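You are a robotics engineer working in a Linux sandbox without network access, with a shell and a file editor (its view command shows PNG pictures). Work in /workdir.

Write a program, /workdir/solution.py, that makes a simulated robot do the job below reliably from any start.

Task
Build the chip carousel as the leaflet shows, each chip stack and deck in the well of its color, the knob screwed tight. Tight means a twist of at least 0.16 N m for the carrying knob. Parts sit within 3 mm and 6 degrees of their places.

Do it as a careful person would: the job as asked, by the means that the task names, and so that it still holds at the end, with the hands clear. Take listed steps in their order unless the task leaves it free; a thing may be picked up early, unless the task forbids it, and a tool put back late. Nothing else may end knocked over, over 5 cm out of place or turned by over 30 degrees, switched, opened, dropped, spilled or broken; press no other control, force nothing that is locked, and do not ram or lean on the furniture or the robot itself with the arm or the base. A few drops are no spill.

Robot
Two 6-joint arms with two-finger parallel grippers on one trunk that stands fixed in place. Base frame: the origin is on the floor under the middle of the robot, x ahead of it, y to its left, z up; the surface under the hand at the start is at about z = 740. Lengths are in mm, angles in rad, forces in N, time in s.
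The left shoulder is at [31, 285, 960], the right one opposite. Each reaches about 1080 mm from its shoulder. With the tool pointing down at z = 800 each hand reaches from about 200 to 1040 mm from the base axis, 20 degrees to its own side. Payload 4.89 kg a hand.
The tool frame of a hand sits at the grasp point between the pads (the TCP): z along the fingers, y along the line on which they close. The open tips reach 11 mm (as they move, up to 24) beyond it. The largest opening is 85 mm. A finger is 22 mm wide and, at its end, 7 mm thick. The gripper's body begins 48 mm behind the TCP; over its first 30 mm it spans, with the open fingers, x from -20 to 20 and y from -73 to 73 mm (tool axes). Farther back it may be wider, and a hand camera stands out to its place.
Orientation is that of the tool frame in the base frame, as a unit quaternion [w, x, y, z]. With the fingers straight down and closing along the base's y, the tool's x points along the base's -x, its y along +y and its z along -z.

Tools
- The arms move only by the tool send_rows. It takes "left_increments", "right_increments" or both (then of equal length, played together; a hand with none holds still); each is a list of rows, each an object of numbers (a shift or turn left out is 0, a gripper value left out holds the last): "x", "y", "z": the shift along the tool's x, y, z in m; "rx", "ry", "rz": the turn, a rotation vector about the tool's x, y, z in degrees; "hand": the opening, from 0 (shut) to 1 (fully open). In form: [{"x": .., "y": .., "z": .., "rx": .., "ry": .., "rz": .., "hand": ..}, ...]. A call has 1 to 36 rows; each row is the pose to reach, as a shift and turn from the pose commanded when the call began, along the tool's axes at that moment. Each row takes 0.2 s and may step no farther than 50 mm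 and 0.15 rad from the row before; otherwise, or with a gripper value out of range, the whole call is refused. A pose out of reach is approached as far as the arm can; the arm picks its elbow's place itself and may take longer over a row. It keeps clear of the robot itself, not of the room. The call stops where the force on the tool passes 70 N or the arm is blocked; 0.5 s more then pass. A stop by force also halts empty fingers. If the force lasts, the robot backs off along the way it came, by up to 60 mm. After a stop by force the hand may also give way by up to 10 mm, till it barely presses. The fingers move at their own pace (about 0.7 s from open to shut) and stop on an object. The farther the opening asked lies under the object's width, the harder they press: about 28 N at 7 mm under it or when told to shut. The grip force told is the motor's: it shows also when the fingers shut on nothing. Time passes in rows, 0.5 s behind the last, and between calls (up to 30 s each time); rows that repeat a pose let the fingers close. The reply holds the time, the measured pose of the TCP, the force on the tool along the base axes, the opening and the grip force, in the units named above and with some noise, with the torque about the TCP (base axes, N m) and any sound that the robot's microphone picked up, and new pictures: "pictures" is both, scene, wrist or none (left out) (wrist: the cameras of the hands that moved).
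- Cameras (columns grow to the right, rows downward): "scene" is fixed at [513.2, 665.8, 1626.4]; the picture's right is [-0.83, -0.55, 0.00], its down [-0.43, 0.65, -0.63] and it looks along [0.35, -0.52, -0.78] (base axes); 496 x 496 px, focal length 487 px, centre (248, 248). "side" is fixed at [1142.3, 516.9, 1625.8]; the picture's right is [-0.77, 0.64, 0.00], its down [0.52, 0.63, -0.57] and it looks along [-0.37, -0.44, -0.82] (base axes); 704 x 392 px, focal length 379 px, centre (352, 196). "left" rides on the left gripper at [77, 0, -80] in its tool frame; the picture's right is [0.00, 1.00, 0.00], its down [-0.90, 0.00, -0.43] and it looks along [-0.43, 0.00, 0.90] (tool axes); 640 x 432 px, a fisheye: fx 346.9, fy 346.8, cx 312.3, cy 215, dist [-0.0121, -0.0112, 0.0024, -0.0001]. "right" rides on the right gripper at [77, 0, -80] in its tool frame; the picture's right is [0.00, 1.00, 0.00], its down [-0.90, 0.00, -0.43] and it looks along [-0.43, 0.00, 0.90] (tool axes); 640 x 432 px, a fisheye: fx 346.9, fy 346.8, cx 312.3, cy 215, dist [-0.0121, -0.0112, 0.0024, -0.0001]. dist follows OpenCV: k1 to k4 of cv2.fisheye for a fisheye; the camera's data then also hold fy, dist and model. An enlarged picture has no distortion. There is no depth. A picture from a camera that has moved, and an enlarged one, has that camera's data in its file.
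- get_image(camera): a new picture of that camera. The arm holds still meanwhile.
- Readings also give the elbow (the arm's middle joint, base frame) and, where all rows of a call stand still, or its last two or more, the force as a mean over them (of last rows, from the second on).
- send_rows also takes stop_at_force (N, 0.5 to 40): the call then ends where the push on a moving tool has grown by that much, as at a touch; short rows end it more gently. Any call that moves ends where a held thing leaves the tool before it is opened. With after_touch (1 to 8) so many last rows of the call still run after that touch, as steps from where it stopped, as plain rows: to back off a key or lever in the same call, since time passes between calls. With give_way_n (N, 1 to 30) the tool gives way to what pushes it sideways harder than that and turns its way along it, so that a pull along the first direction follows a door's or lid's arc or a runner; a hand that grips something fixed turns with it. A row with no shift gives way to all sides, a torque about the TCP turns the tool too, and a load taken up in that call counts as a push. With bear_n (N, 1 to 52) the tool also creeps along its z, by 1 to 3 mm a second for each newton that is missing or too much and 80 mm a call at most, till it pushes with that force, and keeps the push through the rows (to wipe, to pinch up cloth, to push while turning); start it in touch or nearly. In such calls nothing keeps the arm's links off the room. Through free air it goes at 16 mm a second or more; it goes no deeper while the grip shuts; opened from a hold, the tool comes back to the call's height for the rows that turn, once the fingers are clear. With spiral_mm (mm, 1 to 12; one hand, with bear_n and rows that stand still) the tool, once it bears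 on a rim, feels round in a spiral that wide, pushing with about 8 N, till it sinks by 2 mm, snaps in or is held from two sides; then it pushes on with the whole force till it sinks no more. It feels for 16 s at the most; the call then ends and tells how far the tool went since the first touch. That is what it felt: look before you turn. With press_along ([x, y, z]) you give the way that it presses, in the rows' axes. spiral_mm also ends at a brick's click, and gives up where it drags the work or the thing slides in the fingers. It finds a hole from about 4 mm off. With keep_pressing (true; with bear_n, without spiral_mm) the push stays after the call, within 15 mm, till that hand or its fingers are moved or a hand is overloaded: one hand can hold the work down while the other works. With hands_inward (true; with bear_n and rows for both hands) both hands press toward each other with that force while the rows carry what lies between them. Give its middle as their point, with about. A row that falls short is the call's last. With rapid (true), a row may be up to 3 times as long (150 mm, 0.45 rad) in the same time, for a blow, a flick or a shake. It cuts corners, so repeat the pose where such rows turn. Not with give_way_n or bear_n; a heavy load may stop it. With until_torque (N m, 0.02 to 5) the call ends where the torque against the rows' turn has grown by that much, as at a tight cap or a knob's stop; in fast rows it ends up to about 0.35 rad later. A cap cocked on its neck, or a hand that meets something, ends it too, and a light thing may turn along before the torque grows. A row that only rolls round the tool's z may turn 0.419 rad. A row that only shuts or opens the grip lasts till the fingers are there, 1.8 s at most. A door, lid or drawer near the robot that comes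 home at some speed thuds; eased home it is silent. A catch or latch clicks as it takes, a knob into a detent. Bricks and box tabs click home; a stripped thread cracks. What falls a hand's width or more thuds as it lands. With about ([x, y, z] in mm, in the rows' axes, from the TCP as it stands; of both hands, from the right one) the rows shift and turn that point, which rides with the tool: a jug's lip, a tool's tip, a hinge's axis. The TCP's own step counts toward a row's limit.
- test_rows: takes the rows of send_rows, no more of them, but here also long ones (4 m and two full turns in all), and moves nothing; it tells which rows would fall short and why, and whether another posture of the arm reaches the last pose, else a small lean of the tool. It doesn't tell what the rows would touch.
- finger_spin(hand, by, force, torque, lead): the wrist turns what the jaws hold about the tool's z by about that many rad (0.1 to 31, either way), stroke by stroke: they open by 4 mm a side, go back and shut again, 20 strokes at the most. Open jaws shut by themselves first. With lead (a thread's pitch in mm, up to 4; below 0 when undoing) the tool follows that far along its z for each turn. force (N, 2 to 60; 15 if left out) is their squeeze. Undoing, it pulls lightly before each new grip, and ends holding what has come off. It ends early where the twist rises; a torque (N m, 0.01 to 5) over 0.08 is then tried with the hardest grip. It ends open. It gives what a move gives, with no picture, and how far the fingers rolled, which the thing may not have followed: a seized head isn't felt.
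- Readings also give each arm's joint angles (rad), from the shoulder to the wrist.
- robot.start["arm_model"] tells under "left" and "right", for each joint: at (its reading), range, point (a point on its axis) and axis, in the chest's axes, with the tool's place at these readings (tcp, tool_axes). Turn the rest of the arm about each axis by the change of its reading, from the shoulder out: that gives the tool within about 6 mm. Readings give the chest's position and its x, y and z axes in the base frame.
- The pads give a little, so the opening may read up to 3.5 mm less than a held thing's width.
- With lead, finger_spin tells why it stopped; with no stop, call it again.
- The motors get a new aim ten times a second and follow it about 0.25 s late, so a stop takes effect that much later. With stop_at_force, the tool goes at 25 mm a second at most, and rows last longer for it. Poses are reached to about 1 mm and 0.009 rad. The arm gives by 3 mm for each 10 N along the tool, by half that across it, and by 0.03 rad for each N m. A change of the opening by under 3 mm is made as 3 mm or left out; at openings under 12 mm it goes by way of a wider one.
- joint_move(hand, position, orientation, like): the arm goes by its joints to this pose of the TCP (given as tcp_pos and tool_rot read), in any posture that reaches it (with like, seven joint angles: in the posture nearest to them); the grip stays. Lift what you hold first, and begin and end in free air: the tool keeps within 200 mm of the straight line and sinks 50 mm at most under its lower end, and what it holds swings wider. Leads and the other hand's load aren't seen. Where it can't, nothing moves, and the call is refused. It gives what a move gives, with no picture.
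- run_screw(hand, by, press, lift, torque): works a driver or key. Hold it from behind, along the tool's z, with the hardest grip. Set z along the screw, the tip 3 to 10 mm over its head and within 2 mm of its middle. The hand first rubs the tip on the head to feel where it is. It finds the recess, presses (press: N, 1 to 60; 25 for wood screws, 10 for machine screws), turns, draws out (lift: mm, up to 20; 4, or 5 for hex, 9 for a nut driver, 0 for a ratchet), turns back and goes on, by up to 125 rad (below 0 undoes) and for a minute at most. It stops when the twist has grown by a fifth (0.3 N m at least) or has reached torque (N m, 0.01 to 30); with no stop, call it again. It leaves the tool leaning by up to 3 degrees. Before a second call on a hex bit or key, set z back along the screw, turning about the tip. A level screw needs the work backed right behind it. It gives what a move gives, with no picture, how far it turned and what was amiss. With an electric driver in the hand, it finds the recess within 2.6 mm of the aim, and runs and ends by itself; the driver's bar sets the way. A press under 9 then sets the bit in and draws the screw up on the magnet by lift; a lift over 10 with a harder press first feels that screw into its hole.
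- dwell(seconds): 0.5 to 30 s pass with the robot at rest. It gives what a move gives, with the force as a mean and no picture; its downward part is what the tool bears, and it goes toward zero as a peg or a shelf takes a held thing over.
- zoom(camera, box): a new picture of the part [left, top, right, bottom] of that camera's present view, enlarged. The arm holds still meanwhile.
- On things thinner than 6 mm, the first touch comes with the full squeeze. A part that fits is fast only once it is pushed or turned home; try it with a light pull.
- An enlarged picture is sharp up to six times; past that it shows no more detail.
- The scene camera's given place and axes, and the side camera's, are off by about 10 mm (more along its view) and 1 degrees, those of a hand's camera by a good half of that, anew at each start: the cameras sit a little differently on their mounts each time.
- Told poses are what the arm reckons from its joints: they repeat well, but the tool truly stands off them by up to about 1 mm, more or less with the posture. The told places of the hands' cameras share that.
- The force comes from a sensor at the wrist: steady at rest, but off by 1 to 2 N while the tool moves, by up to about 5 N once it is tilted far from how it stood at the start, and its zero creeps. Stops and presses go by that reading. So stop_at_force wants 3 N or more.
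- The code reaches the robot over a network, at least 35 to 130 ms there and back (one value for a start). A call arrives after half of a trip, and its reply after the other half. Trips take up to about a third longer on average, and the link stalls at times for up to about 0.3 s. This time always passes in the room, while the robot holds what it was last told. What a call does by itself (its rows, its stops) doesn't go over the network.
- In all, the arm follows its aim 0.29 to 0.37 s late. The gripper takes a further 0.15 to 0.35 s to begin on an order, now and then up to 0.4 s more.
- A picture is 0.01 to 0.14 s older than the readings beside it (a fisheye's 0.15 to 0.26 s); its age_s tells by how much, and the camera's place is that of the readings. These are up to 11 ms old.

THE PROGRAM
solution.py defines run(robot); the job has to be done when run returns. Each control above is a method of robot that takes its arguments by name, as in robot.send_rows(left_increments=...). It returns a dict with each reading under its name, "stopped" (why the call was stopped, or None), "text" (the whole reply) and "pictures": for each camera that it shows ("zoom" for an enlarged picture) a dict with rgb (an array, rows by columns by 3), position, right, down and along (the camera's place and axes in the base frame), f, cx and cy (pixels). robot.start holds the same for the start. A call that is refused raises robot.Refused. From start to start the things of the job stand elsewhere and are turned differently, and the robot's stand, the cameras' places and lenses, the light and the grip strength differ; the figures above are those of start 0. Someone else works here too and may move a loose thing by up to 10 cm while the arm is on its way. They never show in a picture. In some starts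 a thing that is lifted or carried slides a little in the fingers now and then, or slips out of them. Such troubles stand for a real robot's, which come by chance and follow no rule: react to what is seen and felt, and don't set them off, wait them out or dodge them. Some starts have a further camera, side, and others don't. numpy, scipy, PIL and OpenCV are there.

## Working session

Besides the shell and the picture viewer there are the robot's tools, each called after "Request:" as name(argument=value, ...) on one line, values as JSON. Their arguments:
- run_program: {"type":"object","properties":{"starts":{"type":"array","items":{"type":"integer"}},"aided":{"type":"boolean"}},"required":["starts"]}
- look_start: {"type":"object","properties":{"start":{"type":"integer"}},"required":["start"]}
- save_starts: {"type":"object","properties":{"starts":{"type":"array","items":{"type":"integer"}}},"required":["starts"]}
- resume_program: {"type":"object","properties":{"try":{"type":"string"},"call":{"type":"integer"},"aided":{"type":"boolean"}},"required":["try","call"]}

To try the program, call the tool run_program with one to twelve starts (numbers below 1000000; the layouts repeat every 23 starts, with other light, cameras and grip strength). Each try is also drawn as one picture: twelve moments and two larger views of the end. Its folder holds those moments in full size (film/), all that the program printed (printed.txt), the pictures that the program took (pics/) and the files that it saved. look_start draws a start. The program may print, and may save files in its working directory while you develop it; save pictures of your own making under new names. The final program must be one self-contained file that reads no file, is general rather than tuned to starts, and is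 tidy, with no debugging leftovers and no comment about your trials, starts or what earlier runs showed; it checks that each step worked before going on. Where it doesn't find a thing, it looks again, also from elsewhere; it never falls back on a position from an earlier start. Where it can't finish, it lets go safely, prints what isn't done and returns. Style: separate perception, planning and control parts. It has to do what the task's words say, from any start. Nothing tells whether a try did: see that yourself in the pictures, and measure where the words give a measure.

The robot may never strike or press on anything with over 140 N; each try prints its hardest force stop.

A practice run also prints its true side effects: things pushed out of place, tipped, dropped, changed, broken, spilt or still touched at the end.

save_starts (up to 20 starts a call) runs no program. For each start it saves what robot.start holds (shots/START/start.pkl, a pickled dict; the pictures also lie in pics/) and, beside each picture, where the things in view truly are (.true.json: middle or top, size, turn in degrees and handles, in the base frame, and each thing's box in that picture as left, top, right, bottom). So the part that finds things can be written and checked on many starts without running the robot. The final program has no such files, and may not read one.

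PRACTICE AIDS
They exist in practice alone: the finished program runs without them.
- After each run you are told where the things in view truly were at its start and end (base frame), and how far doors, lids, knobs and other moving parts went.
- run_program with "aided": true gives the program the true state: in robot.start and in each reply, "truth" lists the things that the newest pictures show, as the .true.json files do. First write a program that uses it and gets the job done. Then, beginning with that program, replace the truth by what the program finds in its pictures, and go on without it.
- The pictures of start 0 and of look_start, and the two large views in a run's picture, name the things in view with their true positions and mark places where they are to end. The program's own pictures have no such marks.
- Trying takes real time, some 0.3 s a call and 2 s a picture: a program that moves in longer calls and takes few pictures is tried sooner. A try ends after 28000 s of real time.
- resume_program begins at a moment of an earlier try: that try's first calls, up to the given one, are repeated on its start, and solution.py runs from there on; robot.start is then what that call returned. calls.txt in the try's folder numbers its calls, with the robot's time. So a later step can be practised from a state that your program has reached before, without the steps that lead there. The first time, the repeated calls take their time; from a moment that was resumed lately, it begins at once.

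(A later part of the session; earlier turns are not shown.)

```bash
cd /workdir; cat src/c1_fit.py src/c2_find.py
```

```text
# ======================================================================================================
# Perception
# ======================================================================================================

class Mount:
    """Where a hand's camera truly sits in the tool frame."""

    def __init__(self):
        self.frame = CAMERA_MOUNT


class View:
    """A hand camera's picture together with the tool's pose and the fingers' opening at that time."""

    def __init__(self, picture, tcp, opening, mount):
        axes = np.array([picture["right"], picture["down"], picture["along"]]).T
        self.tool = pose(Rotation.from_matrix(axes @ CAMERA_MOUNT[:3, :3].T).as_matrix(), tcp)
        self.mount, self.opening, self.rgb = mount, opening, picture["rgb"]
        self.focus = np.array([picture["f"], picture.get("fy", picture["f"])])
        self.centre = np.array([picture["cx"], picture["cy"]]) - 0.5
        self.bend = picture["dist"] if picture.get("model") == "fisheye" else None
        self.size = np.array(self.rgb.shape[1::-1])
        self.tone = cv2.GaussianBlur(np.sqrt(self.rgb.astype(np.float32)), (0, 0), 0.9)
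        self.fingers = [solid.moved(self.tool) for solid in finger_solids(opening)]

    @property
    def camera(self):
        return self.tool @ self.mount.frame

    @property
    def eye(self):
        return self.camera[:3, 3]

    def pixels_of(self, local):
        """Pixels of points given in the camera's frame."""
        if self.bend is None:
            scale = 1 / np.maximum(local[..., 2], 1e-3)
        else:
            off = np.hypot(local[..., 0], local[..., 1]) + 1e-9
            angle = np.arctan2(off, local[..., 2])
            scale = angle * np.polyval([*self.bend[::-1], 1.0], angle ** 2) / off
        return self.centre + self.focus * local[..., :2] * scale[..., None]

    def project(self, points):
        camera = self.camera
        return self.pixels_of((points - camera[:3, 3]) @ camera[:3, :3])

    def shows(self, points, blockers=(), border=3.0):
        """Whether the points lie in the picture with neither the fingers nor the blockers in the way."""
        pixels, eye = self.project(points), self.eye
        seen = ((pixels > border) & (pixels < self.size - 1 - border)).all(axis=-1)
        near = points + 2.0 * unit(eye - points)
        for solid in [*self.fingers, *blockers]:
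            seen &= ~solid.hides(eye, near, 0.7)
        return seen


def sample(image, pixels):
    """The image's values at the pixels, interpolated."""
    flat = pixels.reshape(-1, 2).astype(np.float32)
    padded = np.resize(flat, (len(flat) // 512 + 1, 512, 2))
    values = cv2.remap(image, padded, None, cv2.INTER_LINEAR, borderMode=cv2.BORDER_REPLICATE)
    return values.reshape(-1, *image.shape[2:])[:len(flat)].reshape(pixels.shape[:-1] + image.shape[2:])


def nudge(change):
    """The pose change of a shift and a rotation vector (or of many)."""
    return pose(turn(change[..., 3:]), change[..., :3])


class EdgeScan:
    """Brightness and colour steps in one view, along short lines across the edges of a posed shape."""

    STEP = 0.5

    def __init__(self, view, shape, frame, reach, blockers=(), past_fingers=False):
        table = shape.edges_seen_from(carry(inverse(frame), [view.eye])[0])
        if not past_fingers:
            table = table[view.shows(carry(frame, table[:, 0]), blockers)]
        self.view, self.points = view, table[:, 0]
        world = carry(frame, self.points)
        self.pixels = view.project(world)
        along, across = (view.project(world + 0.3 * unit(table[:, i]) @ frame[:3, :3].T) - self.pixels for i in (1, 2))
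        along = unit(along)
        self.normal = along[:, ::-1] * [-1, 1]
        self.normal *= np.where(dot(self.normal, across) < 0, -1, 1)[:, None]
        self.mm = np.linalg.norm(world - view.eye, axis=1) / view.focus[0]
        if not len(table):
            self.offsets, self.strength, self.peaks = np.zeros(3), np.zeros((0, 3)), np.zeros((0, 3))
            return
        count = int((reach / np.median(self.mm) + 2) / self.STEP)
        offsets = np.arange(-count - 1, count + 2) * self.STEP
        lines = self.pixels[:, None] + offsets[:, None] * self.normal[:, None]
        tone = sum(sample(view.tone, lines + k * along[:, None]) for k in (-2.4, -0.8, 0.8, 2.4)) / 4
        steps, contrast = tone[:, :-2] - tone[:, 2:], table[:, 3]
        self.strength = np.where(contrast.any(axis=1)[:, None], np.maximum(dot(steps, contrast[:, None]), 0),
                                 np.linalg.norm(steps, axis=-1)).astype(np.float32)
        self.offsets = offsets[1:-1]
        is_peak = self.strength >= cv2.dilate(self.strength, np.ones((1, 5), np.uint8))
        is_peak[:, [0, -1]] = False
        self.peaks = is_peak * self.strength ** 2 / (self.strength ** 2 + 0.25 ** 2)

    def motion(self, frames, mount=None):
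        """How far the edges move across themselves, in pixels, if the shape has other poses."""
        camera = self.view.camera if mount is None else self.view.tool @ mount
        return dot(self.view.pixels_of(carry(inverse(camera) @ frames, self.points)) - self.pixels, self.normal)

    def votes(self, motions, blur):
        """For each row of motions, the sum of edge evidence within about blur (mm) of the moved edges."""
        if not len(self.points):
            return np.zeros(len(motions))
        width = blur / np.median(self.mm) / self.STEP + 1
        near = np.zeros_like(self.peaks)
        for k in range(-int(2 * width), int(2 * width) + 1):
            near = np.maximum(near, np.roll(self.peaks, k, axis=1) * math.exp(-0.5 * (k / width) ** 2))
        near -= near.mean(axis=1, keepdims=True)
        index = np.clip(np.rint((motions - self.offsets[0]) / self.STEP), 0, len(self.offsets) - 1).astype(int)
        return near[np.arange(len(near)), index].sum(axis=-1)

    def match(self, window):
        """Take for each line the clearest step near the expected place: its offset (pixels) and its weight."""
        rows = np.arange(len(self.points))
        nearness = np.exp(-0.5 * (self.offsets * self.mm[:, None] / (window + 0.7 * self.mm[:, None])) ** 2)
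        best = np.clip((self.peaks * self.strength ** 0.25 * nearness).argmax(axis=1), 1, len(self.offsets) - 2)
        before, at, after = (self.strength[rows, best + k] for k in (-1, 0, 1))
        self.found = self.offsets[best] + self.STEP * np.clip(0.5 * (before - after) / (before - 2 * at + after - 1e-9), -1, 1)
        self.weight = self.peaks[rows, best]
        return self


class Freedom:
    """How a pose is expected to differ from a guess: spreads of the shift and the turn about given axes."""

    def __init__(self, guess, axes, spread):
        self.guess, self.axes, self.spread = guess, axes, np.asarray(spread, float)

    def frames(self, amounts):
        """The poses that lie so many spreads from the guess."""
        return self.axes @ nudge(amounts * self.spread) @ inverse(self.axes) @ self.guess


def on_table(shape, guess, shift, twist=0.08, height=0.4):
    """The freedom of a part that rests on a level surface."""
    upright = shape.is_round and abs(guess[2, 2]) > 0.9
    guess = shifted(guess, (TABLE_Z - shape.bottom(guess)) * UP)
    return Freedom(guess, pose(place=carry(guess, [shape.middle])[0]), [shift, shift, height, 0, 0, 0 if upright else twist])


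def in_hand(tool, guess, shift):
    """The freedom of a part between the pads: it may have slid along them and swung about the closing axis."""
    return Freedom(guess, tool, [shift, 0.7, shift, 0.003 * shift, 0.02 * shift, 0.008 * shift])


def adjust(scans, freedom, amounts, tolerance, mount=None):
    """Robust least squares of matched edges over a part's pose and, if a freedom is given, a camera's mount."""
    def errors(x):
        mounts = None if mount is None else mount.frames(x[..., 6:])
        return np.concatenate([(s.motion(freedom.frames(x[..., :6]), mounts) - s.found) * s.mm for s in scans], axis=-1)

    trust = np.concatenate([s.weight / (0.1 + 0.3 * s.mm) ** 2 * min(1.0, 40 / max(len(s.mm), 1)) for s in scans])
    probes = np.vstack([np.zeros(len(amounts)), 0.01 * np.eye(len(amounts))])
    for _ in range(4):
        values = errors(amounts + probes)
        slopes = (values[1:] - values[0]) / 0.01
        weighted = slopes * trust / (1 + (values[0] / tolerance) ** 2) ** 2
        amounts = amounts - np.linalg.solve(weighted @ slopes.T + np.eye(len(amounts)), weighted @ values[0] + amounts)
    return amounts


def fit_pose(views, shape, freedom, blockers=(), past_fingers=False):
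    """The pose that lays the shape's edges on those in the views, the share of its edges that is borne out,
    and the number of edge points in sight."""
    amounts, draws = np.zeros(6), np.random.default_rng(0).normal(size=(2500, 6))
    draws[0] = 0
    extent = np.linalg.norm(freedom.spread * [1, 1, 1, shape.radius, shape.radius, shape.radius]) / 1.5

    def scan(reach):
        return [EdgeScan(v, shape, freedom.frames(amounts), reach, blockers, past_fingers) for v in views]

    for scale in [s for s in (1.0, 0.3, 0.1) if s * extent > 0.6]:
        scans, votes = scan(2.5 * scale * extent + 1), 0
        for s in scans:
            slopes = s.motion(freedom.frames(amounts + 0.01 * np.eye(6))) / 0.01
            votes = votes + s.votes(scale * draws @ slopes, 0.15 * scale * extent + 0.1)
        amounts = amounts + scale * draws[np.argmax(votes)]
    for window in (1.2, 0.7, 0.4):
        scans = [s.match(window) for s in scan(2.5 * window)]
        amounts = adjust(scans, freedom, amounts, window)
    frame = freedom.frames(amounts)
    close = np.concatenate([s.weight * (np.abs(s.motion(frame) - s.found) < 0.7 + 0.35 / s.mm) for s in scans])
    return frame, close.sum() / max(len(close), 1), len(close)


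def fit_mount(views, shape, guess, blockers=()):
    """Set the mount of the views' camera from pictures of one part taken from all round; returns the part's pose."""
    mount = views[0].mount
    scans = [EdgeScan(v, shape, fit_pose([v], shape, on_table(shape, guess, 6, height=4), blockers)[0], 2, blockers)
             .match(0.6) for v in views]
    seat = Freedom(CAMERA_MOUNT, CAMERA_MOUNT, [6, 6, 6, 0.012, 0.012, 0.012])
    freedom, amounts = on_table(shape, guess, 10, height=1.0), np.zeros(12)
    for window in (30, 3, 1.0, 0.6, 0.4):
        amounts = adjust(scans, freedom, amounts, window, seat)
        mount.frame = seat.frames(amounts[6:])
        if window < 3:
            scans = [EdgeScan(v, shape, freedom.frames(amounts[:6]), 2, blockers).match(window) for v in views]
    return freedom.frames(amounts[:6])


# A tone is a range of brightness, redness and blueness, each as a log ratio to the table round about.
TONES = {
    "red": ((-0.8, 0.14, -0.08), (1.0, 2.0, 0.4)),
    "blue": ((-0.7, -0.6, 0.19), (1.0, -0.05, 1.0)),
    "green": ((-0.9, -1.0, -0.35), (0.5, -0.09, 0.08)),
    "yellow": ((-0.5, -0.06, -1.5), (1.0, 0.12, -0.12)),
    "white": ((-0.3, -0.1, 0.07), (1.0, 0.04, 0.22)),
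    "black": ((-3.0, -0.08, -0.05), (-0.28, 0.08, 0.2)),
    "gold": ((-0.7, 0.09, -1.5), (0.6, 0.35, -0.3)),
    "brown": ((-3.0, 0.12, -0.5), (-0.35, 0.7, 0.05)),
    "light": ((0.12, -0.06, -0.03), (1.0, 0.04, 0.1)),
    "paper": ((0.0, -0.06, -0.06), (1.0, 0.06, 0.08)),
    "plain": ((-0.3, -0.05, -0.05), (0.15, 0.05, 0.05)),
    "dark": ((-3.0, -2.0, -2.0), (-0.4, 2.0, 2.0)),
}
# The way in which each well's colour differs from the drum's wood, in redness and blueness.
WELL_HUES = {"white": (-0.4, 0.3), "red": (1.0, 0.1), "blue": (-0.4, 1.0), "green": (-1.0, -0.2),
             "yellow": (0.0, -1.0), "black": (0.0, 0.0)}
WORK_AREA = np.array([[330.0, -600.0], [1200.0, 780.0]])


def tints(view):
    """Brightness, redness and blueness of each pixel, against the bare table near it."""
    def split(log):
        return np.stack([log.max(axis=-1), log[..., 0] - log[..., 1], log[..., 2] - log[..., 1]], axis=-1)

    rgb = cv2.GaussianBlur(view.rgb.astype(np.float32), (0, 0), 0.8)
    spots = grid(np.arange(450, 1000, 12.0), np.arange(-450, 650, 12.0), [TABLE_Z])
    spots = spots[view.shows(spots)]
    shown = sample(rgb, view.project(spots)) if len(spots) > 50 else rgb[::8, ::8].reshape(-1, 3)
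    log = np.log(rgb / np.percentile(shown, 60, axis=0).astype(np.float32) + 0.08) - math.log(1.08)
    log = np.where(rgb > 247, log.max(axis=-1, keepdims=True), log)  # a clipped channel is brighter than it reads
    small, table = cv2.resize(log, None, fx=0.125, fy=0.125, interpolation=cv2.INTER_AREA), 0.0
    for limit, width in ((0.45, 8), (0.2, 5), (0.12, 4)):
        bare = (np.abs(split(small - table)) < [limit, 0.05, 0.06]).all(axis=-1).astype(np.float32)
        table = (cv2.GaussianBlur(small * bare[..., None], (0, 0), width)
                 / (cv2.GaussianBlur(bare, (0, 0), width)[..., None] + 1e-3))
    return split(log - cv2.resize(np.maximum(table, -0.25), tuple(view.size)))


class ToneMap:
    """Where a view shows each tone, and which of its pixels count: not the fingers', nor those of masked solids."""

    def __init__(self, view, masked=()):
        self.view, values = view, tints(view)
        self.shows = {name: cv2.GaussianBlur(cv2.inRange(values, *span).astype(np.float32) / 255, (0, 0), 1.3)
                      for name, span in TONES.items()}
        self.shows.update(redness=values[..., 1], blueness=values[..., 2])
        self.counts = np.pad(np.ones(view.size[::-1] - 4, np.uint8), 2)
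        self.mask([*view.fingers, *masked])

    def mask(self, solids):
        for solid in solids:
            local = carry(inverse(self.view.camera), solid.skin(max(solid.half) / 3))
            if (local[:, 2] > 5).any():
                outline = cv2.convexHull(np.rint(self.view.pixels_of(local[local[:, 2] > 5])).astype(np.int32))
                cv2.fillConvexPoly(self.counts, outline, 0)

    def lookup(self, points):
        """The points' pixels as flat indices, and how much each counts."""
        u, v = np.moveaxis(np.clip(self.view.project(points) + 0.5, 0, self.view.size - 1).astype(np.int32), -1, 0)
        way = (self.view.eye - points).astype(np.float32)
        return v * int(self.view.size[0]) + u, self.counts[v, u] * np.minimum(350.0 ** 2 / dot(way, way), 1.5)


def tone_share(maps, tone, points):
    """How much the views, taken together, show a tone at each point."""
    seen = [(m.shows[tone], *m.lookup(points)) for m in maps]
    return sum(image.take(at) * weight for image, at, weight in seen) / (sum(s[2] for s in seen) + 0.1)


class Overhead:
    """The views' tones laid onto level planes, so that a part can be tried at all spots of an area at once."""

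    def __init__(self, maps, part, area):
        self.maps, self.part, self.cell = maps, part, float(np.clip(part.shape.radius / 8, 4, 8))
        self.margin = int(max(np.linalg.norm(p.points, axis=1).max() for p in part.shape.patches) / self.cell) + 2
        self.counts = ((area[1] - area[0]) / self.cell).astype(int) + 1
        axes = [low + self.cell * np.arange(-self.margin, n + self.margin) for low, n in zip(area[0], self.counts)]
        self.plane = grid(*axes, [TABLE_Z]).reshape(len(axes[0]), -1, 3)
        self.spots = self.window(self.plane, 0, 0).reshape(-1, 3)
        self.ways = [unit(m.view.eye - self.plane - 30 * UP).astype(np.float32) for m in maps]
        self.levels, self.layers = {}, {}

    def window(self, layer, x, y):
        return layer[self.margin + x:, self.margin + y:][:self.counts[0], :self.counts[1]]

    def layer(self, tone, z, normal):
        """Weighted hits of a tone, and the weights, for a surface with that normal all over a level plane."""
        if z not in self.levels:
            self.levels[z] = [m.lookup(self.plane + z * self.cell * UP) for m in self.maps]
        if (tone, z, normal) not in self.layers:
            hits = weights = 0
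            for tones, way, (at, weight) in zip(self.maps, self.ways, self.levels[z]):
                if any(normal):
                    weight = weight * np.clip(way @ (3 * unit(np.float32(normal))) - 0.5, 0, 1)
                hits, weights = hits + weight * tones.shows[tone].take(at), weights + weight
            self.layers[tone, z, normal] = np.stack([hits, weights], axis=-1)
        return self.layers[tone, z, normal]

    def likeness(self, attitude):
        """From 0 to 1 at each spot: how well the views agree with the part's patches, the part so posed there."""
        logs = []
        for patch in self.part.shape.patches:
            cells = np.rint(carry(attitude, patch.points) / self.cell).astype(int)
            normals = np.rint(1.2 * patch.normals @ attitude[:3, :3].T).astype(int)
            sums = sum(self.window(self.layer(self.part.tone_of(patch), z, tuple(normal)), x, y)
                       for (x, y, z), normal in zip(cells, normals) if normal[2] >= 0) / len(cells)
            hits = sums[..., 0] if patch.wanted else sums[..., 1] - sums[..., 0]
            logs.append(np.log(np.maximum(hits, 0) / (sums[..., 1] + 0.03) + 0.01))
        return np.exp(np.mean(logs, axis=0)).ravel()


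def turned_rests(shape, rests):
    """The resting attitudes, each turned to all the headings that look different."""
    step = math.radians(np.clip(900 / shape.radius, 5, 15))
    return [pose(yawed(yaw)) @ rest for rest in rests for yaw in
            ([0.0] if shape.is_round and abs(rest[2, 2]) > 0.99 else np.arange(0, shape.period, step))]


def search(maps, part, attitudes, solids, area=WORK_AREA):
    """The likeliest poses of a part in an area, best first, each with its likeness; none lies in the solids."""
    overhead, shape, found = Overhead(maps, part, area), part.shape, []
    core = np.vstack([shape.middle, (shape.middle + 3 * shape.skin[::len(shape.skin) // 12]) / 4])
    scores = np.array([overhead.likeness(attitude) for attitude in attitudes])
    axes = np.array(attitudes)[:, :3, 2]
    for _ in range(150):
        attitude, spot = np.unravel_index(scores.argmax(), scores.shape)
        frame, score = shifted(attitudes[attitude], overhead.spots[spot]), scores[attitude, spot]
        if len(found) == 4 or score < 0.3:
            break
        is_free = all(solid.distance(carry(frame, core)).min() > -2 for solid in solids)
        found += [(frame, score)] * is_free
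        near = np.linalg.norm(overhead.spots - overhead.spots[spot], axis=1) < (25 if is_free else 10)
        scores[np.ix_(axes @ axes[attitude] > 0.8, near)] = 0
    return found


def turned_by_colour(maps, frame):
    """The drum's pose, turned so that its wells' colours lie where the views show them."""
    frames = frame @ pose(yawed(np.radians(np.arange(0, 360, 3))))
    scores = 0
    for colour, at in WELLS.items():
        points = carry(frames, np.vstack([ring(8) * r + [*at, z] for r, z in ((6, 20), (14, 30))]))
        hues = [tone_share(maps, hue, points).mean(axis=1) for hue in ("redness", "blueness")]
        scores += np.dot(WELL_HUES[colour], hues)
    return frames[scores.argmax()]


def label_lead(view, frame):
    """Above 0 where a stack's label reads upright in its frame: of the two lines, the upper is the longer."""
    eye = carry(inverse(frame), [view.eye])[0]
    around = ring(240, math.atan2(eye[1], eye[0]) - np.pi / 3)[:80] * 19.95
    points = carry(frame, np.vstack([around + z * UP for z in (2, 3, 4, 5, 6, -2, -3, -4, -5, -6, 11, -11)]))
    if not view.shows(points).all():
        return 0.0
    tone = sample(view.tone, view.project(points)).sum(axis=-1).reshape(12, 80)
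    ink = np.maximum(0.97 - tone[:10] / tone[10:].min(axis=0), 0).reshape(2, 5, 80).mean(axis=1)
    upper, lower = sum(np.roll(ink, k, axis=1) for k in range(22)).min(axis=1) / (22 * ink.mean() + 1e-6)
    return upper - lower


def identify(maps, part, solids, area=WORK_AREA, attitudes=None):
    """The part's pose in an area where both its tones and its edges bear it out, or None."""
    shape, best, best_merit = part.shape, None, 0.0
    found = search(maps, part, turned_rests(shape, shape.rests) if attitudes is None else attitudes, solids, area)
    for frame, score in [f for f in found if f[1] > max(0.55, 0.8 * found[0][1])]:
        for seat in [at for member, at in getattr(shape, "members", [(shape, pose())]) if member is DRUM]:
            frame = turned_by_colour(maps, frame @ seat) @ inverse(seat)
        points = carry(frame, shape.skin[::len(shape.skin) // 20])
        views = sorted((m.view for m in maps),
                       key=lambda v: -v.shows(points, solids).mean() / np.linalg.norm(v.eye - points[0]))[:2]
        frame, support, count = fit_pose(views, shape, on_table(shape, frame, 4, min(0.12, 8 / shape.radius)), solids)
        merit = score * support * (1.15 if frame[2, 2] > 0.9 and shape is KNOB else 1.0)
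        if support > 0.25 and count > 20 and merit > best_merit:
            best, best_merit = frame, merit
    return best


def identify_all(maps, scene, parts):
    """Set the poses of those of the parts that the views show; the plainest come first and explain the rest."""
    order = [DRUM, scene.carousel.shape, LEAFLET, COVER, DECK, STACK, RACE, KNOB]
    for tones in maps:
        tones.mask(scene.leaflet.solids)
    for part in sorted(parts, key=lambda part: order.index(part.shape)):
        part.frame = identify(maps, part, scene.solids(part))
        for tones in maps if part is scene.leaflet else ():
            tones.mask(part.solids)


def best_fit(fits, first):
    """Of fits in the order of their likelihood, the first, unless a later one is clearly better borne out."""
    best = first
    for fit in fits:
        if best[1] > 0.72:
            break
        if fit[2] > 0.6 * first[2] and fit[1] > best[1] + 0.08:
            best = fit
    return best


def fit_resting(view, shape, guess, shift, blockers, any_attitude=False):
    """Fit a part on the table to a close-up: near the guess, else farther off, else lying another way."""
    def fit(frame, shift):
        return fit_pose([view], shape, on_table(shape, frame, shift, min(0.025, 1.5 / shape.radius) * shift), blockers)

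    middle = carry(guess, [shape.middle])[0]
    rests = turned_rests(shape, shape.rests)[::2] if any_attitude and len(shape.rests) > 1 else []
    others = [guess] + [shifted(rest, middle - carry(rest, [shape.middle])[0]) for rest in rests]
    return best_fit((fit(fit(frame, 9.0)[0], 1.5) for frame in others), fit(guess, shift))


def fit_held(view, shape, hold):
    """Fit a part between the fingers to a close-up: as it was held, else after a slide."""
    def fit(frame, shift):
        return fit_pose([view], shape, in_hand(view.tool, frame, shift))

    return best_fit((fit(fit(view.tool @ hold, shift)[0], 1.0) for shift in (5.0, 12.0)), fit(view.tool @ hold, 1.5))


def fit_seated(view, shape, frame, blockers):
    """Fit a part that should sit at a place on the carousel."""
    middle = pose(place=carry(frame, [shape.middle])[0])
    return fit_pose([view], shape, Freedom(frame, middle, [1.5, 1.5, 1.0, 0.02, 0.02, 0.04 * (shape is DRUM)]), blockers)


def is_gone(view, part, blockers):
    """Whether a picture shows well the place of a part, but not the part."""
    if np.linalg.norm(part.middle - view.eye) > 450 or view.shows(part.outline, blockers).mean() < 0.8:
        return False
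    return fit_pose([view], part.shape, on_table(part.shape, part.frame, 3.0), blockers)[1] < 0.3
```

```bash
cd /workdir; cat src/d1_kinematics.py src/d2_plan.py
```

```text
# ======================================================================================================
# Planning
# ======================================================================================================

class Arm:
    """One arm's kinematics in its elbow-up posture; the link lengths come from the robot's own model."""

    JOINTS = [0, 1, 3, 4, 5, 6]
    LEAST_BEND = 0.16

    def __init__(self, side, start):
        model = start["arm_model"][side]
        point, axis = np.array(model["point"]), np.array(model["axis"])
        self.side, self.sign = side, -np.sign(axis[0][2])
        self.base = point[0] + start["chest position"]
        across = axis[1]

        def length(a, b):
            return np.linalg.norm((a - b) - across * np.dot(a - b, across))

        self.upper, self.fore = length(point[3], point[1]), length(point[4], point[3])
        self.wrist = abs(np.dot(point[6] - point[5], axis[5]))
        self.offset = abs(np.dot(point[5] - point[0], across))
        self.hand = np.dot(model["tcp"] - point[5], model["tool_axes"][2])
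        self.low, self.high = np.array(model["range"])[self.JOINTS].T + [[0.04], [-0.04]]
        self.low[2], self.low[4] = self.LEAST_BEND, 0.35
        self.high[4] = np.pi - 0.35

    def solve(self, tools):
        """Joint angles for tool poses, and whether each pose is within reach and range."""
        x, z = tools[..., :3, 0], tools[..., :3, 2]
        centre = tools[..., :3, 3] - self.hand * z - self.base
        flat = np.maximum(np.hypot(centre[..., 0], centre[..., 1]), self.offset)
        heading = np.arctan2(centre[..., 1], centre[..., 0]) + self.sign * np.arcsin(self.offset / flat)
        ahead = np.stack([np.cos(heading), np.sin(heading), 0 * heading], axis=-1)
        across = np.cross(UP, ahead)
        link = unit(np.cross(z, across))
        out, up = dot(centre - self.wrist * link, ahead), (centre - self.wrist * link)[..., 2]
        cosine = (out ** 2 + up ** 2 - self.upper ** 2 - self.fore ** 2) / (2 * self.upper * self.fore)
        elbow = np.arccos(np.clip(cosine, -1, 1))
        shoulder = np.arctan2(out, up) - np.arctan2(self.fore * np.sin(elbow), self.upper + self.fore * np.cos(elbow))
        pitch = np.arctan2(-link[..., 2], dot(link, ahead))
        joints = np.stack([-self.sign * heading, shoulder, elbow, shoulder + elbow - pitch,
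                           np.pi / 2 + self.sign * np.arcsin(np.clip(dot(z, across), -1, 1)),
                           self.sign * np.arctan2(dot(x, np.cross(z, link)), -dot(x, link))], axis=-1)
        return joints, ((joints >= self.low) & (joints <= self.high)).all(axis=-1)

    def forward(self, joints):
        """Tool poses for joint angles, and points along the arm from the elbow to the wrist's centre."""
        q = [joints[..., i, None] for i in range(6)]
        ahead = np.concatenate([np.cos(q[0]), -self.sign * np.sin(q[0]), 0 * q[0]], axis=-1)
        across = np.cross(UP, ahead)
        elbow = self.base + self.upper * (np.sin(q[1]) * ahead + np.cos(q[1]) * UP)
        wrist = elbow + self.fore * (np.sin(q[1] + q[2]) * ahead + np.cos(q[1] + q[2]) * UP)
        link = np.cos(q[1] + q[2] - q[3]) * ahead - np.sin(q[1] + q[2] - q[3]) * UP
        knee = wrist - self.sign * self.offset * across
        centre = knee + self.wrist * link
        z = np.sin(q[4]) * np.cross(across, link) - self.sign * np.cos(q[4]) * across
        x = self.sign * np.sin(q[5]) * np.cross(z, link) - np.cos(q[5]) * link
        tools = pose(np.stack([x, np.cross(z, x), z], axis=-1), centre + self.hand * z)
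        points = [elbow + (wrist - elbow) * t for t in (0, 0.25, 0.5, 0.75, 1)]
        return tools, np.stack(points + [(wrist + knee) / 2, knee, (knee + centre) / 2, centre], axis=-2)


AMPLE_ROOM = 30.0
SIDES = {"left": 1, "right": -1}
PARKED = {side: pose(yawed(0.3 * sign) @ TOOL_DOWN, [450, 500 * sign, 1080]) for side, sign in SIDES.items()}
TILTS = np.radians([0] + [s * t for t in (10, 20, 30, 35, 40, 45, 50, 55, 60, 65) for s in (-1, 1)])


def least_gap(points, radii, solids):
    """For each row of points with radii, the least distance from the solids, up to AMPLE_ROOM."""
    gaps = np.full(len(points), AMPLE_ROOM)
    low, high = (points - radii[:, None]).min(axis=1), (points + radii[:, None]).max(axis=1)
    for solid in solids:
        rows = np.flatnonzero(((low < solid.bounds[1] + gaps[:, None]) & (high > solid.bounds[0] - gaps[:, None])).all(axis=1))
        row, column = np.nonzero(points[rows, :, 2] - radii < solid.bounds[1][2] + AMPLE_ROOM)
        np.minimum.at(gaps, rows[row], solid.distance(points[rows[row], column]) - radii[column])
    return gaps


def tilt_of(tools):
    return np.arccos(np.clip(-tools[..., 2, 2], -1, 1))


def strain(joints):
    """A cost that grows as a posture nears full stretch, a flat wrist or the end of the hand's roll."""
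    return (4 * np.maximum(0.7 - joints[..., 2], 0) ** 2 + 0.3 * (joints[..., 4] - np.pi / 2) ** 2
            + 0.03 * joints[..., 5] ** 2 + 2 * np.maximum(np.abs(joints[..., 5]) - 2.5, 0) ** 2)


class Reach:
    """Where an arm can go among solids, with its fingers so far open and a load given as points in the tool frame."""

    LINK_RADII = np.array([65.0] * 5 + [60.0] * 4)

    def __init__(self, arm, solids, opening, load=np.zeros((0, 3))):
        self.arm, self.solids = arm, solids
        self.body = np.vstack([hand_points(round(opening)), np.c_[load, np.zeros(len(load))]])

    def room(self, joints):
        """For each posture, the least distance from the solids and that from the table."""
        tools, links = self.arm.forward(joints)
        points = np.concatenate([carry(tools, self.body[:, :3]), links], axis=1)
        radii = np.r_[self.body[:, 3], self.LINK_RADII]
        return least_gap(points, radii, self.solids), (points[..., 2] - radii).min(axis=1) - TABLE_Z

    def room_above(self, tools, rise):
        """The least room from the solids on the way straight up from each pose; below 0 where that is barred."""
        room = np.full(len(tools), AMPLE_ROOM)
        for share in (0.0, 1.0, 0.5, 0.25, 0.75):
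            joints, is_reached = self.arm.solve(shifted(tools, np.multiply.outer(share * rise, UP)))
            room[~is_reached] = -1
            rows = np.flatnonzero(room > 0)
            gaps, heights = self.room(joints[rows])
            room[rows] = np.where(heights > 0.5, np.minimum(room[rows], gaps), -1)
        return room

    def between(self, stops):
        """Postures on straight lines in joint space through the stops, in steps that one row may take."""
        path = []
        for a, b in zip(stops, stops[1:]):
            tools = self.arm.forward(np.linspace(a, b, 21))[0]
            steps = inverse(tools[:-1]) @ tools[1:]
            size = max(np.linalg.norm(steps[:, :3, 3], axis=1).max() / 36,
                       np.linalg.norm(turn_vector(steps[:, :3, :3]), axis=1).max() / 0.12)
            path += list(np.linspace(a, b, int(20 * size) + 2)[1:])

    def route(self, start, goal):
        """Tool poses that lead clear of everything from the start to the goal, by a low way if there is one."""
        ends, is_reached = self.arm.solve(np.array([start, goal]))
        if not is_reached[1]:
            return None
        room_at_ends = np.minimum(*self.room(ends))
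        lowest = min(start[2, 3], goal[2, 3])
        for (margin, gain), pull, rise in itertools.product(((20.0, 0.15), (9.0, 0.02)), (0.0, 0.15, 0.4, 0.7),
                                                            (None, 25, 60, 100, 150, 210, 280, 350)):
            vias = np.array([start, goal])
            vias[:, 2, 3] = np.maximum(vias[:, 2, 3], lowest + (rise or 0))
            vias[:, :2, 3] += pull * (self.arm.base[:2] + [420, 0] - vias[:, :2, 3])
            joints, is_reached = self.arm.solve(vias)
            if rise is None or is_reached.all():
                path = self.between([ends[0], *([] if rise is None else joints), ends[1]])
                probes = np.vstack([path, (np.vstack([ends[:1], path[:-1]]) + path) / 2])
                away = np.linalg.norm(self.arm.forward(probes)[0][:, None, :3, 3] - [start[:3, 3], goal[:3, 3]], axis=-1)
                wanted = np.minimum((room_at_ends - 1.0 + gain * away).min(axis=1), margin)
                if (np.minimum(*self.room(probes)) >= wanted).all():
                    return self.arm.forward(path)[0]
        return None


def arm_solids(arm, tool):
    """Boxes round an arm that stands still."""
    links = arm.forward(arm.solve(tool)[0])[1]
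    return [box(point - 75, point + 75) for point in links] + [box([-70, -80, -200], [100, 80, 25]).moved(tool)]


def survey_poses(side, turns):
    """Tool poses from which a hand sees its half of the table; they differ with the number of earlier surveys."""
    inner, outer = {"left": (150, 450), "right": (0, -250)}[side]
    heading, shift = [(0.0, 0), (0.45, -70), (-0.45, 70)][turns % 3]
    return [pose(yawed(heading) @ turn(-tilt * Y_AXIS) @ TOOL_DOWN, [x, y + shift, 1070])
            for x, y, tilt in ((560, inner, 0), (790, inner, 0.2), (790, outer, 0.2), (560, outer, 0))]


def camera_poses(target, distances, leans, headings):
    """Tool poses whose camera looks at the target; lean is the angle of its line of sight from straight down."""
    distance, lean, heading = grid(distances, leans, headings).T
    pitch = math.acos(CAMERA_MOUNT[2, 2]) - 0.12 - lean
    tools = pose(yawed(heading) @ turn(np.outer(pitch, Y_AXIS)) @ TOOL_DOWN)
    sight = (yawed(heading) @ turn(np.outer(-lean, Y_AXIS)))[:, :, 2]
    return shifted(tools, target + distance[:, None] * sight - tools[:, :3, :3] @ CAMERA_MOUNT[:3, 3]), distance, lean


def sidelong_poses(now, target):
    """Tool poses round a point that lean as the present one does, for a look past a load."""
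    offsets = grid(np.arange(-330, 331, 55), np.arange(-330, 331, 55), [0, 60]) + [*target[:2], now[2, 3]]
    return pose((yawed(np.array([-0.8, 0.0, 0.8])) @ now[:3, :3])[:, None], offsets).reshape(-1, 4, 4)


def share_in_sight(tool, points, solids):
    """The share of the points that a hand's camera would show."""
    camera = tool @ CAMERA_MOUNT
    local = carry(inverse(camera), points)
    is_seen = (np.abs(np.arctan2(local[:, :2], local[:, 2:])) < [0.8, 0.55]).all(axis=1)
    for solid in solids:
        is_seen &= ~solid.hides(camera[:3, 3], points)
    return is_seen.mean()


def viewpoint(reach, now, tools, costs, points, blockers, riding, avoid=()):
    """Of the tool poses, a clear one near the present that shows the points well; riding solids move with the tool.
    Returns it with its cost, or None."""
    joints, is_reached = reach.arm.solve(tools)
    costs = costs + strain(joints) + 0.25 * np.linalg.norm(joints - reach.arm.solve(now)[0], axis=1)
    for tool in avoid:
        costs += 2.0 * (np.linalg.norm(tools[:, :3, 3] - tool[:3, 3], axis=1) < 170)
    rows = np.flatnonzero(is_reached)
    rows = rows[np.minimum(*reach.room(joints[rows])) > 22]
    best = None
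    for row in rows[np.argsort(costs[rows])]:
        if best and costs[row] > best[1]:
            break
        hidden = 1 - share_in_sight(tools[row], points, blockers + [s.moved(tools[row]) for s in riding])
        if hidden < 0.8 and (not best or costs[row] + 4 * hidden < best[1]):
            best = tools[row], costs[row] + 4 * hidden
    return best


def orbit(reach, target):
    """Clear tool poses that look at a point from sides as different as the arm allows."""
    tools, _, _ = camera_poses(target, [330.0], [0.25, 0.55, 0.8], np.arange(-np.pi, np.pi, 0.3))
    joints, is_reached = reach.arm.solve(tools)
    is_fit = is_reached & (strain(joints) < 1.0) & (np.minimum(*reach.room(joints)) > 25) & (tools[:, 2, 3] > TABLE_Z + 185)
    tools, joints = tools[is_fit], joints[is_fit]
    if len(tools) < 20:
        return []
    chosen = [int(joints[:, 5].argmin())]
    while len(chosen) < 6:
        unlike = np.linalg.norm((tools[:, None, :3, :3] - tools[chosen, :3, :3]) * [1, 1, 2], axis=(2, 3)).min(axis=1)
        chosen.append(int(unlike.argmax()))
    return list(tools[sorted(chosen, key=lambda i: joints[i, 5])])


def grasps(shape, frame):
    """Tool poses that hold a resting part, tilted about the closing axis; with each, its grip and a cost."""
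    tools, grips, costs = [], [], []
    for rank, grip in enumerate(shape.grips):
        if grip.axis is None and abs(frame[2, 2]) > 0.95:
            axes = ring(24)
        else:
            axis = frame[:3, :3] @ (Y_AXIS if grip.axis is None else grip.axis)
            axes = np.outer([-1, 1], axis)[:2 * (abs(axis[2]) < 0.5)]
        point = carry(frame, [grip.point])[0]
        overhang = np.linalg.norm((point - carry(frame, [shape.middle])[0])[:2])
        tips = np.vstack([grid([-11, 11], [-7 - width / 2, 7 + width / 2], [tip_reach(width)])
                          for width in (grip.width, open_for(grip.width))])
        floor = max(TABLE_Z + 1.5, frame[2, 3] + grip.floor if frame[2, 2] > 0.95 else 0)
        for axis in axes:
            down = unit(axis * axis[2] - UP)
            rotations = turn(np.outer(TILTS, axis)) @ np.stack([np.cross(axis, down), axis, down], axis=1)
            held = pose(rotations, point + rotations[:, :, 2] * (grip.depth - tip_reach(grip.width)))
            too_low = np.maximum(floor - carry(held, tips)[..., 2].min(axis=1), 0)
            tools += list(shifted(held, np.outer(too_low, down / down[2])))
            grips += [grip] * len(TILTS)
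            costs += [0.05 * rank + overhang / 40 + 3 * axis[2] ** 2] * len(TILTS)
    return np.array(tools), grips, np.array(costs)


@dataclass
class Transfer:
    """One arm takes a part from the pose start, its tool at pick, and sets it to the pose end; the rises are
    those of the straight ways down to both."""
    side: str
    grip: Grip
    start: np.ndarray
    pick: np.ndarray
    end: np.ndarray
    pick_rise: float
    end_rise: float
    cost: float
    is_final: bool = False


def open_for(width):
    """The opening in which the fingers pass by a part."""
    return min(width + 15.0, FULL_OPENING)


def fits_hand(shape, hold, width):
    """Whether a part so held is clear of the open hand, and of the links as the fingers shut."""
    points = carry(inverse(hold), hand_points(round(open_for(width)))[:, :3])
    return (least_gap(points[None], np.zeros(len(points)), shape.solids)[0] > 0.5
            and all(link.distance(carry(hold, shape.skin)).min() > 0 for link in inner_links(width)))


def transfers(arm, part, frame, ends, solids, entry, most_tilt, end_costs=0.0):
    """Ways in which an arm can move a part to one of the end poses, the best first, one for each end. On its way
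    down to an end, the part's bottom starts above the height entry."""
    shape = part.shape
    picks, grips, costs = grasps(shape, frame)
    for setback in part.setbacks:
        is_alike = np.linalg.norm(picks[:, :3, :3] - setback.pick[:3, :3], axis=(1, 2)) < 0.4
        costs += 0.4 * (1 + is_alike) * [grip is setback.grip and arm.side == setback.side for grip in grips]
    joints, is_reached = arm.solve(picks)
    widths = np.array([open_for(grip.width) for grip in grips])
    rises = np.maximum(shape.top(frame) + 55 - picks[:, 2, 3], 50)
    ends_rises = entry + 25 - shape.bottom(ends)
    holds = inverse(frame) @ picks

    def room_cost(tools, rise, rows, wanted):
        room = np.zeros(len(tools))
        for width in np.unique(widths[rows]):
            alike = widths[rows] == width
            room[alike] = Reach(arm, solids, width).room_above(tools[alike], rise[alike])
        return np.where(room > 0.8, (1.2 * np.maximum(1 - room / wanted, 0)) ** 2, np.inf)

    places = ends[None] @ holds[:, None]
    rows = np.flatnonzero(is_reached & (tilt_of(places) < most_tilt + 0.01).any(axis=1))
    rows = rows[np.array([fits_hand(shape, inverse(holds[i]), grips[i].width) for i in rows], bool)]
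    costs = costs[rows] + tilt_of(picks[rows]) ** 2 + strain(joints[rows]) + room_cost(picks[rows], rises[rows], rows, 14)
    rows, costs = rows[costs < np.inf], costs[costs < np.inf]
    places = places[rows]
    joints, is_reached = arm.solve(places)
    totals = costs[:, None] + tilt_of(places) ** 2 + strain(joints) + end_costs
    totals[~is_reached | (tilt_of(places) > most_tilt + 0.01)] = np.inf
    row, end = np.unravel_index(np.argsort(totals, axis=None)[:np.isfinite(totals).sum()], totals.shape)
    firsts = np.sort(np.unique(np.round(places[row, end][:, :3].reshape(-1, 12) * 4), axis=0, return_index=True)[1])
    found = {}
    for start in range(0, min(len(firsts), 2400), 200):
        r, e = row[firsts[start:start + 200]], end[firsts[start:start + 200]]
        if found and totals[r[0], e[0]] > min(t.cost for t in found.values()):
            break
        for i, j, cost in zip(rows[r], e, totals[r, e] + room_cost(places[r, e], ends_rises[e], rows[r], 5 if entry > TABLE_Z + 100 else 14)):
            if cost < (found[j].cost if j in found else np.inf):
                found[j] = Transfer(arm.side, grips[i], frame, picks[i], ends[j], rises[i], ends_rises[j], cost)
    return sorted(found.values(), key=lambda transfer: transfer.cost)


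def placement(reach, shape, hold, ends, entry, now, end_costs=0.0):
    """Which of the end poses a hand with this hold on a part does best to take; None if it can take none."""
    tools = ends @ inverse(hold)
    room = reach.room_above(tools, entry + 15 - shape.bottom(ends))
    turning = np.linalg.norm(turn_vector(now[:3, :3].T @ tools[:, :3, :3]), axis=1)
    costs = strain(reach.arm.solve(tools)[0]) + tilt_of(tools) ** 2 + np.maximum(1 - room / 4, 0) ** 2 + turning + end_costs
    return int(np.where(room > 0, costs, np.inf).argmin()) if room.max() > 0 else None


def free_spots(outline, solids, radius, near):
    """Well spread spots inside an outline on the table with room for a part, each with a cost."""
    spots = grid(*(np.arange(low, high, 15.0) for low, high in zip(outline.min(axis=0), outline.max(axis=0))), [TABLE_Z + 3])
    spots = spots[[cv2.pointPolygonTest(outline, (float(x), float(y)), False) > 0 for x, y, _ in spots]]
    room = np.min([solid.distance(spots) for solid in solids], axis=0) - radius
    costs = np.where(room > 15, (np.maximum(90 - room, 0) / 60) ** 2 + np.linalg.norm(spots[:, :2] - near[:2], axis=1) / 800, np.inf)
    chosen, left = [], costs.copy()
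    while len(chosen) < 14 and (not chosen or left.min() < np.inf):
        chosen.append(left.argmin())
        left[np.linalg.norm(spots - spots[chosen[-1]], axis=1) < 70] = np.inf
    return spots[chosen] - 3 * UP, costs[chosen]


@dataclass
class Seat:
    """Where a part belongs on the carousel: its pose there, the turns about its axis that do as well, the height at
    which it meets the first guide on its way down, and how far the hand may lean as it sets it in."""
    frame: np.ndarray
    turns: int
    entry: float
    most_tilt: float

    def ends(self, carousel):
        return carousel @ self.frame @ pose(yawed(np.arange(self.turns) * 2 * np.pi / self.turns))


def seat_of(part):
    drum = FOOT_TOP + RACE_HEIGHT
    if part.shape is STACK:
        return Seat(pose(place=[*WELLS[part.colour], drum + WELL_FLOOR + 41.5]), 24, drum + WELL_RIM, 0.36)
    if part.shape is DECK:
        return Seat(pose(place=[*SLOTS[part.colour], drum + WELL_FLOOR + DECK_HALF[2]]), 2, drum + WELL_RIM, 0.4)
    height, most_tilt = {RACE: (FOOT_TOP, 1.15), DRUM: (drum, 0.4), COVER: (drum + TUBE_TOP, 0.8),
                         KNOB: (drum + TUBE_TOP + COVER_HEIGHT, 0.0)}[part.shape]
    return Seat(pose(place=height * UP), 24, SPINDLE_TOP, most_tilt)


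def equivalents(shape, frame):
    """The poses that a resting part may as well be said to have, turned as its resting attitudes are. A round part
    that lies may also count as rolled, so that the hand leans round it; the plainest poses come first."""
    axis = frame[:3, 2]
    if shape.is_round and abs(axis[2]) < 0.95:
        across = unit(np.cross(UP, axis))
        level = pose(np.stack([np.cross(across, axis), across, axis], axis=1), frame[:3, 3])
        return [level @ pose(yawed(roll)) for roll in (0.0, -0.22, 0.22, -0.42, 0.42)]
    if shape is DECK:
        frames = [frame @ pose(np.diag(signs)) for signs in ((1, 1, 1), (1, -1, -1), (-1, 1, -1), (-1, -1, 1))]
        return [f for f in frames if (shape.rests[:, 2, :3] @ f[2, :3]).max() > 0.5][:1 if abs(axis[2]) > 0.9 else 2]
    return [frame]


class Planner:
    """Finds the next transfer on a part's way to its seat: straight there, or by way of the table."""

    STOP_COST, FAIR_COST = 0.8, 3.5

    def __init__(self, arms, outline):
        self.arms, self.outline = arms, outline
        self.parked = {arm.side: arm_solids(other, PARKED[other.side]) for arm, other in zip(arms, arms[::-1])}

    def options(self, part, frame, ends, solids, entry, most_tilt, end_costs, right_cost):
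        found = []
        for start in equivalents(part.shape, frame):
            if part.shape.is_round and any(transfer.cost < self.FAIR_COST for transfer in found):
                break
            found += [transfer for arm in self.arms if np.linalg.norm(frame[:2, 3] - arm.base[:2]) < 1170
                      for transfer in transfers(arm, part, start, ends, solids + self.parked[arm.side], entry, most_tilt,
                                                end_costs + right_cost * (arm.side == "right"))]
        return sorted(found, key=lambda transfer: transfer.cost)

    def to_seat(self, part, frame, carousel, solids):
        """The best transfer to the seat, if there is one. The left arm is preferred: it saves changing arms."""
        seat = seat_of(part)
        found = self.options(part, frame, seat.ends(carousel), solids, TABLE_Z + SPINDLE_TOP, seat.most_tilt, 0.0, 1.2)
        return [replace(transfer, is_final=True) for transfer in found[:1]]

    def table_ends(self, shape, rests, solids, near):
        """Poses on free spots of the table, each with a cost. A part is best laid with its top toward the robot."""
        radius = np.linalg.norm((carry(rests, shape.skin) - carry(rests, [shape.middle]))[..., :2], axis=-1).max()
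        spots, costs = free_spots(self.outline, solids, radius, near)
        attitudes = (pose(yawed(np.arange(24) * np.pi / 12))[:, None] @ rests).reshape(-1, 4, 4)
        ends = shifted(attitudes, spots[:, None]).reshape(-1, 4, 4)
        return ends, np.repeat(costs, len(attitudes)) + 0.8 * (ends[:, 0, 2] + 1 - ends[:, 2, 2])

    def to_table(self, part, frame, rests, solids, near):
        """Transfers to free spots, the best for each spot and attitude."""
        ends, costs = self.table_ends(part.shape, rests, solids, near)
        found = self.options(part, frame, ends, solids, TABLE_Z + 10, TILTS.max(), costs + self.STOP_COST, 0.2)
        return sorted({(*t.end[:2, 3].round(-1), t.end[2, 2].round()): t for t in found[::-1]}.values(), key=lambda t: t.cost)

    def aside(self, part, solids):
        """The best transfer to a free spot, if there is one."""
        return self.to_table(part, part.frame, part.shape.rests, solids, part.middle)[:1]

    def next_transfer(self, part, frame, carousel, solids, most_stops=2):
        """The first transfer of a cheap way to the seat, with the whole way's cost; None if there is no way."""
        ways = self.to_seat(part, frame, carousel, solids)
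        for stops in range(1, most_stops + 1):
            if ways and min(way.cost for way in ways) < 2.0 * stops:
                break
            rests = part.shape.rests[:1] if stops == 1 else part.shape.rests[1:]
            for first in self.to_table(part, frame, rests, solids, (frame + carousel)[:3, 3] / 2)[:4] if len(rests) else ():
                if not ways or first.cost + 0.3 < min(way.cost for way in ways):
                    then = self.next_transfer(part, first.end, carousel, solids, stops - 1)
                    ways += [replace(first, cost=first.cost + then.cost)] if then else []
        return min(ways, key=lambda way: way.cost, default=None)
```

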